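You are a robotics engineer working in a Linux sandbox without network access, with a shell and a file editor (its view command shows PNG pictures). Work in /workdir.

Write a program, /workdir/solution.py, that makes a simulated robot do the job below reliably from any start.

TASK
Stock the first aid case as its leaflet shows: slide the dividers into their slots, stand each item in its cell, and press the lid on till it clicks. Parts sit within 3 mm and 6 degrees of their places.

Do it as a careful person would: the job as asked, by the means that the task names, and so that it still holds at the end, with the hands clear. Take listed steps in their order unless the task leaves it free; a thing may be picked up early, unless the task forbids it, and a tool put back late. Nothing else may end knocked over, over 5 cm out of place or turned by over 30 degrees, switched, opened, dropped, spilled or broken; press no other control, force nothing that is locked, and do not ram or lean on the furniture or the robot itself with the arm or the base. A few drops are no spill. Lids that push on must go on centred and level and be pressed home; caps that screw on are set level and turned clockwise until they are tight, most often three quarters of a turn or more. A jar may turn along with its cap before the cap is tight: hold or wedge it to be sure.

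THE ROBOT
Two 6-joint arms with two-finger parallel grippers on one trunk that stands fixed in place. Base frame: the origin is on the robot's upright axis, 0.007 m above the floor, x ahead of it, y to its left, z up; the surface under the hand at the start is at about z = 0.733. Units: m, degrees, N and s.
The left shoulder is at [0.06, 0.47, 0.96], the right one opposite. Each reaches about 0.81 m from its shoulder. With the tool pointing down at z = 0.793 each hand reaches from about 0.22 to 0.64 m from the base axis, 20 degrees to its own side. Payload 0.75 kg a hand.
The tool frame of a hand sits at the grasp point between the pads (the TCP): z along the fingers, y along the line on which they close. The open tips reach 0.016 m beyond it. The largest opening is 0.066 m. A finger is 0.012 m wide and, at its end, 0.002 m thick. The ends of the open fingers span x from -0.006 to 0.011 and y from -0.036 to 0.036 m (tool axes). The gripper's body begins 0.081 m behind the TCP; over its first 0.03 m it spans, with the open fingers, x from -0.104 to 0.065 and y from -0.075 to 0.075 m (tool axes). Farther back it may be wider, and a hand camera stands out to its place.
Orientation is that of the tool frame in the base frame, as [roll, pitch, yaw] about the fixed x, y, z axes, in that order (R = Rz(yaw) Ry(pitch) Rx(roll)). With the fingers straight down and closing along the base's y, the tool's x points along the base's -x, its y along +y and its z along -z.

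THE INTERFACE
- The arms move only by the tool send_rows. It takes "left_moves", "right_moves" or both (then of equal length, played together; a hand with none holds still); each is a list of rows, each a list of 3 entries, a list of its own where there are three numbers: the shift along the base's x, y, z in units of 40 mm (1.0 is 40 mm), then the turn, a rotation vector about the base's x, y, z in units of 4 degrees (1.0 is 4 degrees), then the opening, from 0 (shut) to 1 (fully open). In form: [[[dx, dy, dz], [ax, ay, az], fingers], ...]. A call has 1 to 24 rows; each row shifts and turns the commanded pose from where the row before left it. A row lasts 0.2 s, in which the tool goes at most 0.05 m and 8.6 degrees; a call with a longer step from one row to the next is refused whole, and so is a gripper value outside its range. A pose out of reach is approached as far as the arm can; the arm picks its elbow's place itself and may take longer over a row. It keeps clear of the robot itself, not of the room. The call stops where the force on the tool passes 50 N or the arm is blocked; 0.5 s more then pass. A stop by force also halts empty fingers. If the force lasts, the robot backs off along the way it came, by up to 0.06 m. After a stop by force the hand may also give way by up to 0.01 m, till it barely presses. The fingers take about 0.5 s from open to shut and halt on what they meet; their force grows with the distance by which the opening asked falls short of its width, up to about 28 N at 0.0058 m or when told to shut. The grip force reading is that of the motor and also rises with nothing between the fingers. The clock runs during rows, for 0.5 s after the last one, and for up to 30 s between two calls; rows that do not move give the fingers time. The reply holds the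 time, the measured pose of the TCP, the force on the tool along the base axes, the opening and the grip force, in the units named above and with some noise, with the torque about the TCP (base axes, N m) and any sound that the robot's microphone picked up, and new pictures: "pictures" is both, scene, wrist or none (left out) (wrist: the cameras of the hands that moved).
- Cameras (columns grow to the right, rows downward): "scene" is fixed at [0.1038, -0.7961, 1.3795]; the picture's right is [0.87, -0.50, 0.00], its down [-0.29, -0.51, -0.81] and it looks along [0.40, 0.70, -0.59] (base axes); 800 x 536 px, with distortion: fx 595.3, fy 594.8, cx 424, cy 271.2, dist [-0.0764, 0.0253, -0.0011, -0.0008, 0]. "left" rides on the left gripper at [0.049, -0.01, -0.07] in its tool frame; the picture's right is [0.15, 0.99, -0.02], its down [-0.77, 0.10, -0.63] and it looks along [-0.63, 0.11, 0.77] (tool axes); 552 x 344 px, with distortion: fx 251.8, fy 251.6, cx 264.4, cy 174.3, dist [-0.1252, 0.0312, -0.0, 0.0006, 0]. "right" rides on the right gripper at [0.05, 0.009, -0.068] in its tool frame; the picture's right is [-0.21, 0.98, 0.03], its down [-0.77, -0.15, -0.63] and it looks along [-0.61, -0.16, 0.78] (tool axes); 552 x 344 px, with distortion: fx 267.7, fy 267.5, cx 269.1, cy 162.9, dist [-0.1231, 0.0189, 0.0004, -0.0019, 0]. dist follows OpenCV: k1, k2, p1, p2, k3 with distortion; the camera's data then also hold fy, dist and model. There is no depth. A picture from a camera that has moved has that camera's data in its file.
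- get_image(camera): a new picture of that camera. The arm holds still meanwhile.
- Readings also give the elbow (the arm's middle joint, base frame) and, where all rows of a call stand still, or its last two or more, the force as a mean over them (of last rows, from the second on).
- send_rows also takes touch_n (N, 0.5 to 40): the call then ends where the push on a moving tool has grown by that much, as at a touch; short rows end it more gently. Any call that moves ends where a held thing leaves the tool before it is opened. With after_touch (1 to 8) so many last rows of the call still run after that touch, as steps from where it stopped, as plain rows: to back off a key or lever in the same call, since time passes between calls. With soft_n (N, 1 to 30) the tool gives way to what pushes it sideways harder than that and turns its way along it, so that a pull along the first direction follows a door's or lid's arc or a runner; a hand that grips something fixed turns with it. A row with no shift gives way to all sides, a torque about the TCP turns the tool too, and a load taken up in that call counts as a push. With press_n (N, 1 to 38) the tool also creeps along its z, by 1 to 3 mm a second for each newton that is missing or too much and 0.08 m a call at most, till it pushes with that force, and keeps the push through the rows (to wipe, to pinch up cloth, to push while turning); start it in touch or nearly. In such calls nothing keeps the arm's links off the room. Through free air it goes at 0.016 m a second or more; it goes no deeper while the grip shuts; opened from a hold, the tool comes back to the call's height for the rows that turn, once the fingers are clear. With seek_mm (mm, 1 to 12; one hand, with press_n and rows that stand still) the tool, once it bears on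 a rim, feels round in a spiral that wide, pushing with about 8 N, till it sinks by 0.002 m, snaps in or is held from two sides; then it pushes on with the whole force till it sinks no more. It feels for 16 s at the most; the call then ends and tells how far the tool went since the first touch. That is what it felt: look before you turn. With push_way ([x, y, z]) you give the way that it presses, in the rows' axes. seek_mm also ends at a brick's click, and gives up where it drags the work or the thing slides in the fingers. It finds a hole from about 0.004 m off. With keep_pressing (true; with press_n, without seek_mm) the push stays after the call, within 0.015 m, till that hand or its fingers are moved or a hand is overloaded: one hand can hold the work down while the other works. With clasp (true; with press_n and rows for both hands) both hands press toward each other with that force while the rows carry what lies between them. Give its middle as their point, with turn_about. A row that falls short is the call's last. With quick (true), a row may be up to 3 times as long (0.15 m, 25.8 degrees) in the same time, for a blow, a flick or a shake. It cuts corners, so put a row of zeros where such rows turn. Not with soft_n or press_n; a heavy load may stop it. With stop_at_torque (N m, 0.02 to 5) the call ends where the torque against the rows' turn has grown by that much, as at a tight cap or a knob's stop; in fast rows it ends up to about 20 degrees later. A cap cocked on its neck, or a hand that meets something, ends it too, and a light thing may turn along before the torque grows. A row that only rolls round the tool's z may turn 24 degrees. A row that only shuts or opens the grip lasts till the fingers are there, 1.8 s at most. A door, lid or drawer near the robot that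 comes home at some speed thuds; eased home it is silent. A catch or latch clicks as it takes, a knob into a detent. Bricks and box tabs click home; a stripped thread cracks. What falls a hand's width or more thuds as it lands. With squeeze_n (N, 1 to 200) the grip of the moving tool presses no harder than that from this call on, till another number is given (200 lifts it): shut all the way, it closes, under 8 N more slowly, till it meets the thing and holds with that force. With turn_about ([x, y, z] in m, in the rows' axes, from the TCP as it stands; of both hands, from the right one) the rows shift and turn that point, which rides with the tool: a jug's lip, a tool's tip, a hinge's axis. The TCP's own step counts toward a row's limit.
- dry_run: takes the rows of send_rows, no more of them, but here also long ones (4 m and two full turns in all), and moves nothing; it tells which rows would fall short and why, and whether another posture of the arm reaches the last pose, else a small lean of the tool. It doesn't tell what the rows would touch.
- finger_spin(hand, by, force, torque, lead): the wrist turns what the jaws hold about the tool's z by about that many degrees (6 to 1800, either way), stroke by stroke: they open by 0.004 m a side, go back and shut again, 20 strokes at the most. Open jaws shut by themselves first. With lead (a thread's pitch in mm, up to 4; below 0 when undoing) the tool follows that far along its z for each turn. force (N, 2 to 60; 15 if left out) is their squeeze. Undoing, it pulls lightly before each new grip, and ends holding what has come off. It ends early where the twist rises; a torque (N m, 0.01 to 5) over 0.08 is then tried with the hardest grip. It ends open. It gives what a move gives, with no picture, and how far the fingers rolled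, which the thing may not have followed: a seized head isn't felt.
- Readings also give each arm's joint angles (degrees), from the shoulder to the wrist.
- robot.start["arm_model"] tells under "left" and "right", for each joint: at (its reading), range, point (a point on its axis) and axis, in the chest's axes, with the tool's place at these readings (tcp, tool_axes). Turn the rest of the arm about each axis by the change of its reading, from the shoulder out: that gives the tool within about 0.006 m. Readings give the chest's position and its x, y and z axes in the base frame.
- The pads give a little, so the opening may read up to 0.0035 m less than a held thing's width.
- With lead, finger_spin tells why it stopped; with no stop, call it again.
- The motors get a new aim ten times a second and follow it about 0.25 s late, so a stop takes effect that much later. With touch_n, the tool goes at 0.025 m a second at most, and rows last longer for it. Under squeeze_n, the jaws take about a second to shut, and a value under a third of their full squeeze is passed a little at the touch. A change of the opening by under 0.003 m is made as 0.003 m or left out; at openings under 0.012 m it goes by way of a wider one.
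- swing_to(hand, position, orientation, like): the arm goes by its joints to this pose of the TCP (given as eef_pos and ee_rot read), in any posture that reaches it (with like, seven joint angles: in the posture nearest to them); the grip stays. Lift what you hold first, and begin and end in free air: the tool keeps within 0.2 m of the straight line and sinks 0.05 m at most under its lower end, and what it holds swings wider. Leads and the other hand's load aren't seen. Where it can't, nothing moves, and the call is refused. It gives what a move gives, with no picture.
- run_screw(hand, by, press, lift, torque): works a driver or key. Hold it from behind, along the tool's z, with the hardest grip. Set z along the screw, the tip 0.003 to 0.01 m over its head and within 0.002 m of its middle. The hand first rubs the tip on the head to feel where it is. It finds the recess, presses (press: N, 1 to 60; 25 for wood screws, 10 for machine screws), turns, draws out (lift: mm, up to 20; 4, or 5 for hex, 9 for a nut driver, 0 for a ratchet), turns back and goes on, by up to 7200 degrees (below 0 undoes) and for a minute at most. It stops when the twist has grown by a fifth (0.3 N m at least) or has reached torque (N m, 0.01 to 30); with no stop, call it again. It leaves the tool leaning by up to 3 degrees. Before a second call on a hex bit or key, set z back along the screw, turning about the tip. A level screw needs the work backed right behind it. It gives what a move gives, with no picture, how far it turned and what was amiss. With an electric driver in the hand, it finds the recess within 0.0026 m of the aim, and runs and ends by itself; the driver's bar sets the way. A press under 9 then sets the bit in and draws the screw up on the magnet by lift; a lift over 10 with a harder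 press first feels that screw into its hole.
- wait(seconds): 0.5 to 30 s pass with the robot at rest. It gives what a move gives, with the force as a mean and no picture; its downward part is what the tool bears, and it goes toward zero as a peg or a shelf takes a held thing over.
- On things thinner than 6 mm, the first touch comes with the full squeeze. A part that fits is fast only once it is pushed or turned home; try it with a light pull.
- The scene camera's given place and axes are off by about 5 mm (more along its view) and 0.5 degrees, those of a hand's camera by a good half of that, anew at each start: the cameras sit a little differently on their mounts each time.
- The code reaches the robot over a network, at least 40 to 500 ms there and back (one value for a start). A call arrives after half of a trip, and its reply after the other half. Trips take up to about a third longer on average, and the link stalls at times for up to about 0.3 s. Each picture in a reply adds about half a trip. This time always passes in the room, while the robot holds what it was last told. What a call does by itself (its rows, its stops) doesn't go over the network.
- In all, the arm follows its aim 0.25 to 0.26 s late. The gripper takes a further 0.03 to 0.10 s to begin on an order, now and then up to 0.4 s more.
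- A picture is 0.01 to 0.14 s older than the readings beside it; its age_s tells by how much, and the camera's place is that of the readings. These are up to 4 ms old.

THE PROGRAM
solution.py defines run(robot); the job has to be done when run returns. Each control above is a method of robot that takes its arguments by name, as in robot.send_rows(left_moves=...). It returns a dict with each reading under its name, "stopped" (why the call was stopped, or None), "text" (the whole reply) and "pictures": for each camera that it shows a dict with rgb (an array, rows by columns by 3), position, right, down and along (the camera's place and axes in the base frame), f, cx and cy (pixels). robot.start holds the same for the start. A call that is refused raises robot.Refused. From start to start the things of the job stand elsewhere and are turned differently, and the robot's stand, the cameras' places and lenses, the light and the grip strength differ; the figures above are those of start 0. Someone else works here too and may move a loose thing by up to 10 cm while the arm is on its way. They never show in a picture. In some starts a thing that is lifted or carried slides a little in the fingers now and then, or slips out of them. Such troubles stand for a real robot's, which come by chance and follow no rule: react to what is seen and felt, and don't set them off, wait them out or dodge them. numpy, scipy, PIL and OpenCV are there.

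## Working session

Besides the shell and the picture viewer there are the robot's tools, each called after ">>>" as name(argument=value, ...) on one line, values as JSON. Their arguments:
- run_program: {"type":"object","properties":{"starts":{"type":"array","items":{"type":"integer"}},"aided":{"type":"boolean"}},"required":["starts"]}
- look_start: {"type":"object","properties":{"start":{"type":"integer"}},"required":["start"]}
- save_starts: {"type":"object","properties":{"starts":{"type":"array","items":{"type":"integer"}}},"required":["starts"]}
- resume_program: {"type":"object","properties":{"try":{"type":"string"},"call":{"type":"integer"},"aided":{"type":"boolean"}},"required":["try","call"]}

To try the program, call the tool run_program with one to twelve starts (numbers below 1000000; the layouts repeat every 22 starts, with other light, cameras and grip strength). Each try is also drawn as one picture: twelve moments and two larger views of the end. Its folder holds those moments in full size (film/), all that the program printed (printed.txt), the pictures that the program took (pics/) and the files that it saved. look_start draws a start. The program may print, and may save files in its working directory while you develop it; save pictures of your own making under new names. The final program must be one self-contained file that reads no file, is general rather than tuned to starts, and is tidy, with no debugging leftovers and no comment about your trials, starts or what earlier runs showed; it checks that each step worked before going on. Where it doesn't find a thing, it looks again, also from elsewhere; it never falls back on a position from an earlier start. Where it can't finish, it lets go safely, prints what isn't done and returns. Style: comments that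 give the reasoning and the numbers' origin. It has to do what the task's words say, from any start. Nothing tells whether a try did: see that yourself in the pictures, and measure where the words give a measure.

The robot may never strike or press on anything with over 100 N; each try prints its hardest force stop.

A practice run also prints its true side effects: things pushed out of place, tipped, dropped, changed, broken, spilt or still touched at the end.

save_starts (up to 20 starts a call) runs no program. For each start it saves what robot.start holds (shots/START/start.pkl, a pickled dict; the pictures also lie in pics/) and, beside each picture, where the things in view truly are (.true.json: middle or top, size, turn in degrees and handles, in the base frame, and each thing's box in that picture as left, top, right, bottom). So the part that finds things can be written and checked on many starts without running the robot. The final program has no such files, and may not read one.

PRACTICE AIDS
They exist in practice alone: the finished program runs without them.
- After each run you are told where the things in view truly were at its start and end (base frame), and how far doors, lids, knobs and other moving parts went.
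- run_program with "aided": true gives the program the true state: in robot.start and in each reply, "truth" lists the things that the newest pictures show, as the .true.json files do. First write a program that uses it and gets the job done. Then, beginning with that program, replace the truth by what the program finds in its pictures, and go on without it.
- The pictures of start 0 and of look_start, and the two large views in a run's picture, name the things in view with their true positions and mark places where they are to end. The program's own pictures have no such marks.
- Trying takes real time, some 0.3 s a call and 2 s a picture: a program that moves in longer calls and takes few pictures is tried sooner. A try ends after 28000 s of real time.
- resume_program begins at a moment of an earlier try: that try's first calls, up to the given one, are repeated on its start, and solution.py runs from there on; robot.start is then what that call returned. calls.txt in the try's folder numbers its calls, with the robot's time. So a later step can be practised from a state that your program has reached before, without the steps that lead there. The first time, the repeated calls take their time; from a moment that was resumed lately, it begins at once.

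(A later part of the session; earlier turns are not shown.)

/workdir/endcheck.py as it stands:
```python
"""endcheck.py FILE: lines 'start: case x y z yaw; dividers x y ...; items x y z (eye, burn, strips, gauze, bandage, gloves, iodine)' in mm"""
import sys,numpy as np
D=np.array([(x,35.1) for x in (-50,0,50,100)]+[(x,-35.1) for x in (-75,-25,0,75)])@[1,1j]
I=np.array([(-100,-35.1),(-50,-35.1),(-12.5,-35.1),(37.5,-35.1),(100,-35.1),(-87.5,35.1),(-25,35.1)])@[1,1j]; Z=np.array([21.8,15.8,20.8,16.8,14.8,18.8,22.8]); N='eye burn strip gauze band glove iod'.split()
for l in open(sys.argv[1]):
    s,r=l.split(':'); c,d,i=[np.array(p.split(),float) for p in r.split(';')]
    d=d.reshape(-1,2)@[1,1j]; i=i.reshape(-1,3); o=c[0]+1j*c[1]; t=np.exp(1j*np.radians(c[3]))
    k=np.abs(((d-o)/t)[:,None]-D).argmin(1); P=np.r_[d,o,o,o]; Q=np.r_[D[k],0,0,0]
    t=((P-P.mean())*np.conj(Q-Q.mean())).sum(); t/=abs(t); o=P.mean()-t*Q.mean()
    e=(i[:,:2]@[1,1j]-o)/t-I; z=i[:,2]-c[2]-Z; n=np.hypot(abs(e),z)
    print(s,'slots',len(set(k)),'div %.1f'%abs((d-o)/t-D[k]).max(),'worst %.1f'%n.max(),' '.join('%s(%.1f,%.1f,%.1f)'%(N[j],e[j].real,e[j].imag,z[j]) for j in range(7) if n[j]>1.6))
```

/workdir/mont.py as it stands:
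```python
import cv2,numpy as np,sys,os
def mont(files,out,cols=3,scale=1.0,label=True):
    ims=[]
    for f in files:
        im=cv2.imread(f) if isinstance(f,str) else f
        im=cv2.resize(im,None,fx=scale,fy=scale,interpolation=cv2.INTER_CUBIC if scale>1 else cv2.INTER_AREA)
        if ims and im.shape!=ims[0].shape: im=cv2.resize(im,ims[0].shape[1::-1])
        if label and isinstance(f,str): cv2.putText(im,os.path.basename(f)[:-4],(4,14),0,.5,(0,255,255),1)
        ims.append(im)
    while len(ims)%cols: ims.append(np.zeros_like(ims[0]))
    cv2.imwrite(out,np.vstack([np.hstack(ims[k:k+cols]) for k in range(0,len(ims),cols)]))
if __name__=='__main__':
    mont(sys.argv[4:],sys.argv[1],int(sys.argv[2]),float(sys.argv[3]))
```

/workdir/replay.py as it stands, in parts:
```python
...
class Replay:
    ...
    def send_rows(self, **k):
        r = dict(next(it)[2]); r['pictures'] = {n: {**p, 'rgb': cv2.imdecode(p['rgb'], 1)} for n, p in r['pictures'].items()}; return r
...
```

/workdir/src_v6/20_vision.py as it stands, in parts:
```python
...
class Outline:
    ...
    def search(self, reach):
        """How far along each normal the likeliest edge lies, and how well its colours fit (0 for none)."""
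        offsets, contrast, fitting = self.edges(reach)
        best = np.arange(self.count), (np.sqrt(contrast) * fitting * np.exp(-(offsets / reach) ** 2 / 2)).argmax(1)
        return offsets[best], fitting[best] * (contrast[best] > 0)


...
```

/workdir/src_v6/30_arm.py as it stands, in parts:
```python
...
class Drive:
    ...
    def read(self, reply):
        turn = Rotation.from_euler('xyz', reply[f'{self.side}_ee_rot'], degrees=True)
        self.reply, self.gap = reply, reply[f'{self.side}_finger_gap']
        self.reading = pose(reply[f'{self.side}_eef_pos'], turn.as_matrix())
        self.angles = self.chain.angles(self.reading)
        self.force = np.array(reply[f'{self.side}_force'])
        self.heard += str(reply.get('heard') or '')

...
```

View /workdir/runs/068_start233/film.png

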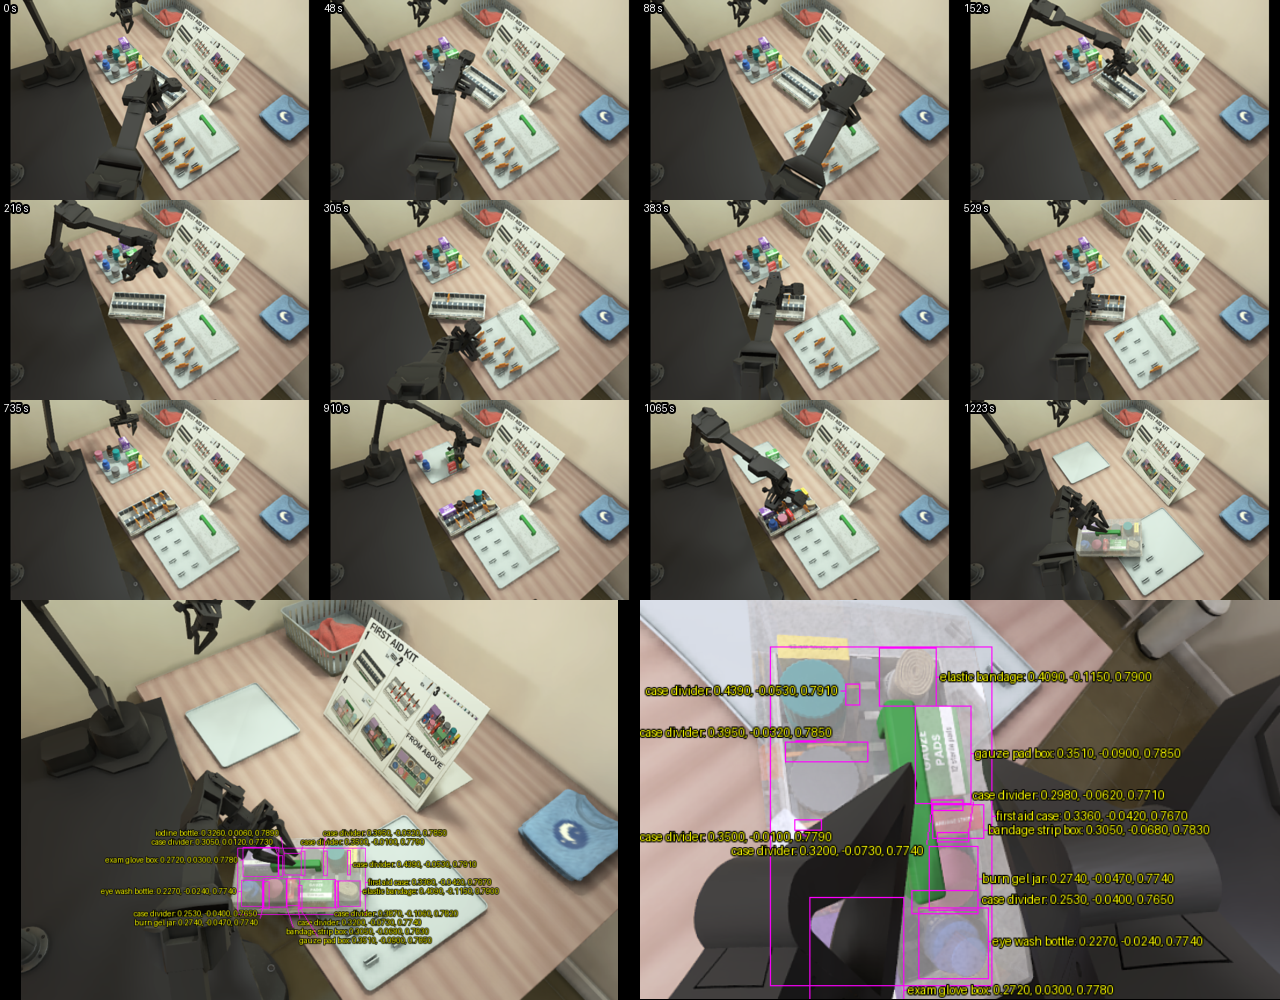

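```bash
cd /workdir; cat > solution.py <<'EOF'
def show(r):
    print({k:r.get(k) for k in ('t','right_eef_pos','right_ee_rot','right_force','right_torque','right_finger_gap','right_gripper_force','right_joint angles','stopped','heard')})
def run(robot):
    show(robot.start)
    print(robot.start['text'][:300])
    robot.get_image(camera='right'); robot.get_image(camera='scene')
    g=robot.start['right_finger_gap']/0.066
    for k in range(4):
        show(robot.send_rows(right_moves=[[[0,0,.25],[0,0,0],0.40]]*2+[[[0,0,0],[0,0,0],0.40]],pictures='both'))
EOF
```

```text
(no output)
```

>>> resume_program(try="068_start233", call=484)

```text
start 233: the program ran to its end; ended at 1205 s after 6 calls; force stops 0; side effects: aid lid is still touched; picture: runs/069_start233/film.png
truly, at the start (base frame, m): first aid case middle [0.492, 0.231, 0.758], turned -68.0 degrees; case divider middle [0.379, -0.034, 0.765], turned 112.0 degrees; case divider middle [0.363, -0.071, 0.765], turned 103.0 degrees; case divider middle [0.372, -0.132, 0.765], turned 95.0 degrees; case divider middle [0.407, -0.194, 0.765], turned 79.0 degrees; case divider middle [0.425, -0.004, 0.765], turned 88.0 degrees; case divider middle [0.449, -0.093, 0.765], turned 101.0 degrees; case divider middle [0.464, -0.154, 0.765], turned 111.0 degrees; case divider middle [0.454, -0.228, 0.765], turned -90.0 degrees; eye wash bottle middle [0.279, 0.474, 0.777], turned -136.0 degrees; burn gel jar middle [0.262, 0.57, 0.771], turned -137.0 degrees; bandage strip box middle [0.403, 0.398, 0.776], turned 104.0 degrees; gauze pad box middle [0.437, 0.487, 0.772], turned 8.0 degrees; elastic bandage middle [0.371, 0.471, 0.771]; exam glove box middle [0.424, 0.604, 0.774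], turned 95.0 degrees; iodine bottle middle [0.33, 0.578, 0.778], turned 101.0 degrees
truly, at the end (base frame, m): first aid case middle [0.393, 0.087, 0.787], turned 6.0 degrees; case divider middle [0.468, 0.061, 0.81], turned -174.0 degrees; case divider middle [0.388, 0.122, 0.792], turned -174.0 degrees; case divider middle [0.437, 0.127, 0.799], turned -174.0 degrees; case divider middle [0.487, 0.132, 0.805], turned -174.0 degrees; case divider middle [0.339, 0.117, 0.785], turned 6.0 degrees; case divider middle [0.32, 0.045, 0.791], turned -174.0 degrees; case divider middle [0.369, 0.05, 0.797], turned -174.0 degrees; case divider middle [0.394, 0.053, 0.801], turned 6.0 degrees; eye wash bottle middle [0.293, 0.045, 0.799], turned -149.0 degrees; burn gel jar middle [0.343, 0.048, 0.8], turned -175.0 degrees; bandage strip box middle [0.379, 0.052, 0.81], turned -174.0 degrees; gauze pad box middle [0.43, 0.057, 0.812], turned 6.0 degrees; elastic bandage middle [0.492, 0.067, 0.819]; exam glove box middle [0.3, 0.115, 0.789], turned 6.0 degrees; iodine bottle middle [0.362, 0.122, 0.801], turned 138.0 degrees
{'t': 1198.7, 'right_eef_pos': [0.3802, 0.0973, 0.8336], 'right_ee_rot': [-175.4, -43.9, 1.9], 'right_force': [-0.2, -0.7, -4.1], 'right_torque': [0.21, 0.04, 0.13], 'right_finger_gap': 0.0266, 'right_gripper_force': 0.2, 'right_joint angles': [71.5, 59.4, 0.0, 47.0, -46.0, 59.6, -93.0], 'stopped': None, 'heard': None}
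t: 1198.7
left_eef_pos: [0.2966, 0.4829, 1.0541]
left_ee_rot: [177.0, -22.6, -175.9]
left_force: [7.5, 0.3, 0.4]
left_mean force: [7.6, -0.18, 0.5]
left_torque: [-0.07, -0.29, -0.01]
left_finger_gap: 0.0659
left_gripper_force: 0.0
left_joint angles: [-1.5, -8.3, 0.0, 103.5, -2.0, 107.6, 1.8]
left_el
{'t': 1200.5, 'right_eef_pos': [0.379, 0.094, 0.8344], 'right_ee_rot': [-176.5, -42.8, 1.8], 'right_force': [0.3, -1.2, -12.8], 'right_torque': [0.42, -0.07, 0.17], 'right_finger_gap': 0.0266, 'right_gripper_force': 0.0, 'right_joint angles': [71.5, 59.4, 0.0, 46.3, -44.6, 61.3, -94.1], 'stopped': None, 'heard': None}
{'t': 1202.0, 'right_eef_pos': [0.3765, 0.0916, 0.8366], 'right_ee_rot': [-178.6, -42.1, 3.5], 'right_force': [2.9, 10.9, -20.0], 'right_torque': [0.37, -0.02, 0.18], 'right_finger_gap': 0.0266, 'right_gripper_force': 0.0, 'right_joint angles': [71.6, 59.4, 0.0, 45.5, -43.5, 63.0, -96.2], 'stopped': None, 'heard': None}
{'t': 1203.5, 'right_eef_pos': [0.3761, 0.0918, 0.8472], 'right_ee_rot': [179.6, -41.8, 5.2], 'right_force': [6.1, 19.1, -22.1], 'right_torque': [0.28, -0.03, 0.2], 'right_finger_gap': 0.0266, 'right_gripper_force': 0.0, 'right_joint angles': [71.6, 59.3, 0.0, 43.3, -42.5, 65.4, -99.2], 'stopped': None, 'heard': None}
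{'t': 1204.9, 'right_eef_pos': [0.3766, 0.0937, 0.8627], 'right_ee_rot': [179.1, -41.5, 5.5], 'right_force': [11.8, 34.1, -23.8], 'right_torque': [0.21, -0.06, 0.11], 'right_finger_gap': 0.0266, 'right_gripper_force': 0.2, 'right_joint angles': [71.6, 59.3, 0.0, 40.3, -41.4, 68.0, -101.8], 'stopped': None, 'heard': None}
```

```bash
cd /workdir && cp solution.py probe233.py; cp final_v4.py solution.py
```

```text
(no output)
```

```bash
cd /workdir && ls runs/069_start233/pics; P=runs/069_start233/pics; python3 mont.py v/p233.jpg 2 1.3 $(ls $P/*_right.png | head -1) $(ls $P/*_right.png | tail -1) $(ls $P/*_scene.png | head -1) $(ls $P/*_scene.png | tail -1)
```

```text
541_right.json
541_right.png
542_scene.json
542_scene.png
543_right.json
543_right.png
543_scene.json
543_scene.png
544_right.json
544_right.png
544_scene.json
544_scene.png
545_right.json
545_right.png
545_scene.json
545_scene.png
546_right.json
546_right.png
546_scene.json
546_scene.png
```

View /workdir/v/p233.jpg

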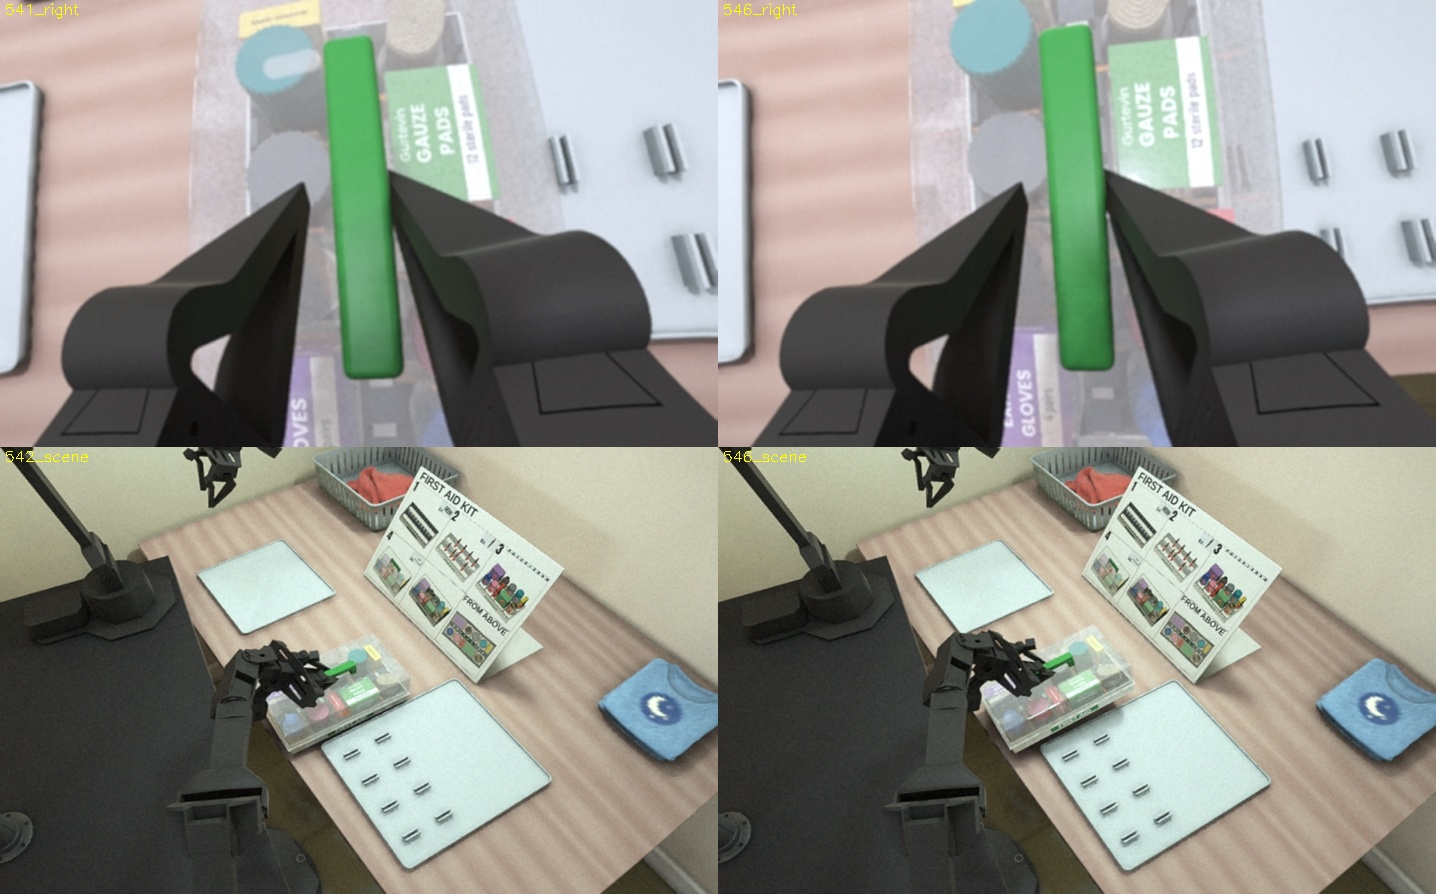

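```bash
cd /workdir; cat > e068.txt <<'EOF'
230: 354 27 753 -73; 388 37 321 16 343 -55 314 40 373 84 402 -11 417 -58 299 88; 292 112 774 306 63 768 317 28 773 331 -19 769 351 -79 766 362 120 771 380 61 775
231: 355 38 761 79; 320 45 330 94 340 144 375 -42 311 -4 385 7 403 105 389 32; 371 -68 782 381 -19 776 388 20 781 397 69 777 409 130 775 304 -42 779 315 20 783
232: 440 50 767 2; 439 85 416 14 388 83 516 19 488 88 367 12 538 89 441 15; 340 13 789 391 14 783 428 15 788 478 16 784 539 18 782 351 81 786 415 85 790
234: 417 22 761 -12; 376 67 336 3 386 -7 410 -12 484 -27 425 56 474 46; 311 8 782 362 -3 776 397 -10 781 447 -21 777 509 -35 775 339 74 779 401 60 783
235: 333 54 765 -76; 379 15 281 118 354 111 293 70 367 63 318 -27 298 45 392 -34; 273 143 787 287 94 781 295 58 786 309 8 782 322 -53 780 346 148 784 360 87 788
236: 392 44 752 12; 336 68 399 9 482 98 472 25 385 78 434 88 374 4 325 -6; 300 -10 773 351 -1 767 385 7 772 436 17 768 498 30 766 298 61 770 361 74 774
237: 434 14 753 -19; 446 47 423 -20 494 -44 399 -11 399 63 493 30 540 14 352 5; 329 13 775 376 -3 769 410 -14 774 458 -33 770 517 -52 768 363 76 772 423 55 776
238: 352 47 767 -72; 369 105 416 -37 311 61 295 108 386 58 342 -34 318 37 401 11; 287 131 789 304 84 783 314 49 788 329 1 784 348 -58 782 358 142 786 377 81 790
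239: 405 2 752 -13; 365 48 414 36 397 -32 471 -50 324 -15 511 13 373 -26 462 24; 300 -11 774 350 -20 768 384 -30 773 434 -42 769 495 -54 767 328 56 771 389 40 775
240: 353 57 761 -94; 319 84 323 134 314 -16 319 59 391 104 388 54 382 -46 385 4; 324 158 783 321 108 777 318 72 782 316 21 778 310 -40 776 394 142 780 390 80 784
241: 376 89 764 11; 320 114 467 142 418 133 382 55 369 123 309 40 358 49 456 69; 285 34 786 334 45 780 371 52 785 420 62 781 480 75 779 282 107 783 345 118 787
EOF
python3 endcheck.py e068.txt; P=runs/068_start240/pics; ls $P/*.png | tail -48 | xargs -n1 basename | tr '\n' ' '; python3 mont.py v/p240.jpg 5 0.58 $(ls $P/*.png | tail -45)
```

```text
230 slots 8 div 0.8 worst 2.0 band(0.1,0.9,-1.8)
231 slots 8 div 1.0 worst 2.1 eye(-1.3,-1.0,-0.8) burn(-1.3,-1.5,-0.8)
232 slots 8 div 0.7 worst 2.7 eye(-1.3,2.3,0.2) band(-2.3,-1.4,0.2) iod(1.7,0.8,0.2)
234 slots 7 div 0.8 worst 2.5 band(1.4,-2.0,-0.8) iod(1.2,-1.4,-0.8)
235 slots 8 div 1.0 worst 2.5 band(1.0,-2.2,0.2)
236 slots 8 div 0.7 worst 1.8 strip(-1.5,0.5,-0.8)
237 slots 8 div 0.6 worst 1.7 strip(-1.3,1.0,0.2)
238 slots 8 div 1.1 worst 1.5 
239 slots 8 div 0.9 worst 2.1 eye(0.6,-2.1,0.2) band(0.2,1.6,0.2) iod(0.2,-1.9,0.2)
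240 slots 8 div 0.9 worst 2.1 band(-0.8,-1.9,0.2)
241 slots 8 div 0.7 worst 1.6 
539_left.png 540_left.png 543_right.png 545_right.png 550_right.png 552_left.png 556_right.png 557_right.png 558_right.png 560_left.png 563_right.png 564_right.png 571_left.png 572_left.png 576_right.png 578_right.png 583_right.png 585_left.png 588_right.png 589_right.png 590_right.png 592_left.png 595_right.png 596_right.png 604_left.png 605_left.png 608_right.png 610_right.png 617_right.png 619_left.png 623_right.png 624_right.png 625_right.png 627_left.png 630_right.png 631_right.png 639_left.png 640_left.png 643_right.png 646_right.png 655_right.png 657_left.png 660_right.png 661_right.png 662_right.png 664_left.png 667_right.png 668_right.png 
```

View /workdir/v/p240.jpg

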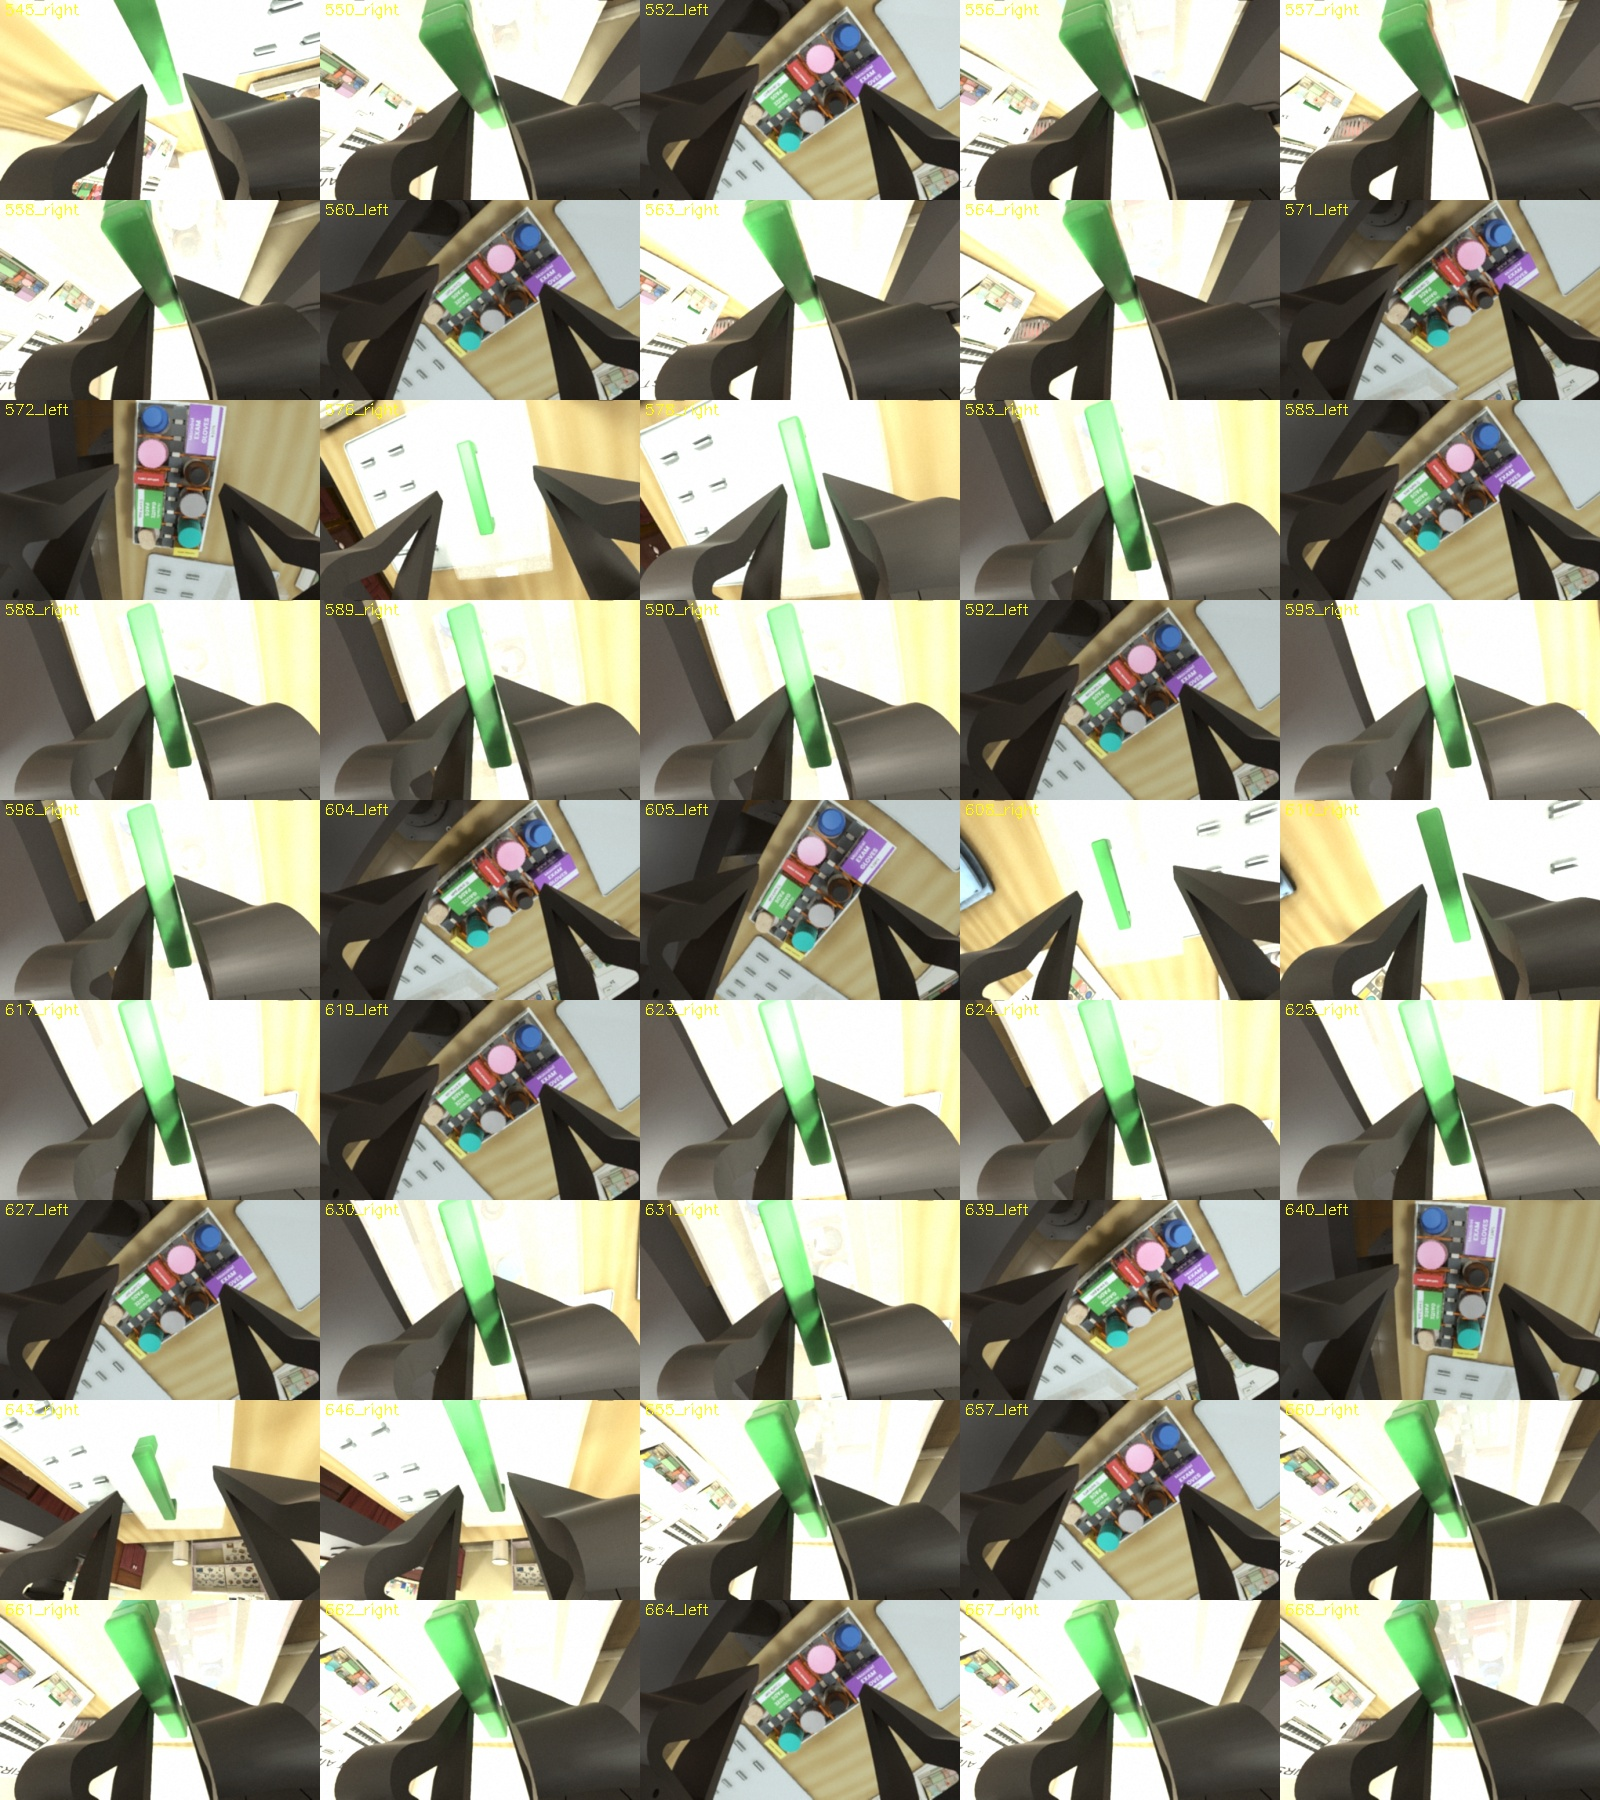

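```bash
cd /workdir && cat > solution.py <<'EOF'
def show(r):
    print([r.get(k) for k in ('right_eef_pos','right_force','right_finger_gap','right_gripper_force','stopped','heard')])
def run(robot):
    show(robot.start)
    show(robot.send_rows(right_moves=[[[0,0,0],[0,0,0],1.0]],pictures='wrist'))
    for k in range(3):
        show(robot.send_rows(right_moves=[[[0,0,.25],[0,0,0],1.0]]*2+[[[0,0,0],[0,0,0],1.0]],pictures='wrist'))
EOF
python3 - <<'EOF'
import re,glob,numpy as np
num=lambda l:np.array(re.search(r'\(([-\d.]+) ([-\d.]+) ([-\d.]+) y([-\d.]+)',l).groups(),float)
E=[]
for f in sorted(glob.glob('/workdir/runs/0[456]*/log.txt')):
    L=open(f).read().split('\n')
    k=[i for i,l in enumerate(L) if ' take lid' in l]
    if not k: continue
    b=[num(l) for l in L[:k[0]] if ' fit case' in l][-2:]
    a=[l for l in L[k[0]:] if ' fit near' in l][:1]
    if len(b)<2 or not a: continue
    s=float(re.search(r' s([\d.]+)',a[0]).group(1))
    e=num(a[0])-np.mean(b,0); E.append(np.r_[e,s])
E=np.array(E); G=E[(E[:,4]>.5)&(np.abs(E[:,:2]).max(1)<15)]
print(len(E),len(G),'mean',G.mean(0).round(1),'sd',G.std(0).round(1)); print(np.sort(np.hypot(G[:,0],G[:,1])).round(1)); print(np.sort(E[:,4])[:12])
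EOF
```

```text
78 77 mean [0.1 0.  0.3 0.  0.7] sd [0.8 1.  0.6 0.2 0.1]
[0.1 0.2 0.2 0.3 0.3 0.3 0.4 0.4 0.4 0.4 0.4 0.5 0.5 0.5 0.5 0.5 0.6 0.6
 0.6 0.7 0.7 0.7 0.7 0.7 0.8 0.8 0.8 0.8 0.8 0.8 0.9 0.9 0.9 0.9 0.9 0.9
 1.  1.  1.1 1.1 1.1 1.2 1.2 1.2 1.2 1.2 1.2 1.2 1.3 1.3 1.3 1.3 1.3 1.3
 1.3 1.3 1.4 1.4 1.5 1.5 1.6 1.6 1.7 1.7 1.7 1.7 1.8 1.8 1.9 2.  2.1 2.1
 2.1 2.1 2.8 3.4 3.8]
[0.45 0.54 0.55 0.56 0.56 0.57 0.57 0.57 0.58 0.59 0.6  0.6 ]
```

>>> resume_program(try="068_start233", call=484)

```text
start 233: the program ran to its end; ended at 1204 s after 4 calls; force stops 0; side effects: none; picture: runs/070_start233/film.png
truly, at the start (base frame, m): first aid case middle [0.492, 0.231, 0.758], turned -68.0 degrees; case divider middle [0.379, -0.034, 0.765], turned 112.0 degrees; case divider middle [0.363, -0.071, 0.765], turned 103.0 degrees; case divider middle [0.372, -0.132, 0.765], turned 95.0 degrees; case divider middle [0.407, -0.194, 0.765], turned 79.0 degrees; case divider middle [0.425, -0.004, 0.765], turned 88.0 degrees; case divider middle [0.449, -0.093, 0.765], turned 101.0 degrees; case divider middle [0.464, -0.154, 0.765], turned 111.0 degrees; case divider middle [0.454, -0.228, 0.765], turned -90.0 degrees; eye wash bottle middle [0.279, 0.474, 0.777], turned -136.0 degrees; burn gel jar middle [0.262, 0.57, 0.771], turned -137.0 degrees; bandage strip box middle [0.403, 0.398, 0.776], turned 104.0 degrees; gauze pad box middle [0.437, 0.487, 0.772], turned 8.0 degrees; elastic bandage middle [0.371, 0.471, 0.771]; exam glove box middle [0.424, 0.604, 0.774], turned 95.0 degrees; iodine bottle middle [0.33, 0.578, 0.778], turned 101.0 degrees
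truly, at the end (base frame, m): first aid case middle [0.383, 0.092, 0.758], turned 6.0 degrees; case divider middle [0.38, 0.126, 0.767], turned -174.0 degrees; case divider middle [0.429, 0.132, 0.767], turned -174.0 degrees; case divider middle [0.479, 0.137, 0.767], turned -174.0 degrees; case divider middle [0.33, 0.121, 0.767], turned 6.0 degrees; case divider middle [0.312, 0.049, 0.767], turned -174.0 degrees; case divider middle [0.362, 0.054, 0.767], turned -174.0 degrees; case divider middle [0.387, 0.057, 0.767], turned 6.0 degrees; eye wash bottle middle [0.287, 0.046, 0.779], turned -149.0 degrees; burn gel jar middle [0.336, 0.051, 0.773], turned -175.0 degrees; bandage strip box middle [0.373, 0.054, 0.778], turned -174.0 degrees; gauze pad box middle [0.424, 0.06, 0.774], turned 6.0 degrees; elastic bandage middle [0.488, 0.069, 0.773]; exam glove box middle [0.292, 0.118, 0.776], turned 6.0 degrees; iodine bottle middle [0.355, 0.124, 0.78], turned 139.0 degrees; cotton ball jar middle [0.406, 0.129, 0.773], turned 55.0 degrees
[[0.3802, 0.0973, 0.8336], [-0.2, -0.7, -4.1], 0.0266, 0.2, None, None]
[[0.3807, 0.0983, 0.834], [2.3, 5.2, -3.6], 0.0659, 0.0, None, None]
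[[0.3803, 0.0955, 0.8436], [1.8, 3.2, -6.5], 0.0659, 0.0, None, None]
[[0.3807, 0.0968, 0.8644], [0.4, 3.5, -6.1], 0.0659, 0.0, None, None]
[[0.3812, 0.0985, 0.8853], [3.2, 8.7, -4.8], 0.0659, 0.0, None, None]
```

```bash
cd /workdir && cp final_v4.py solution.py
```

```text
(no output)
```

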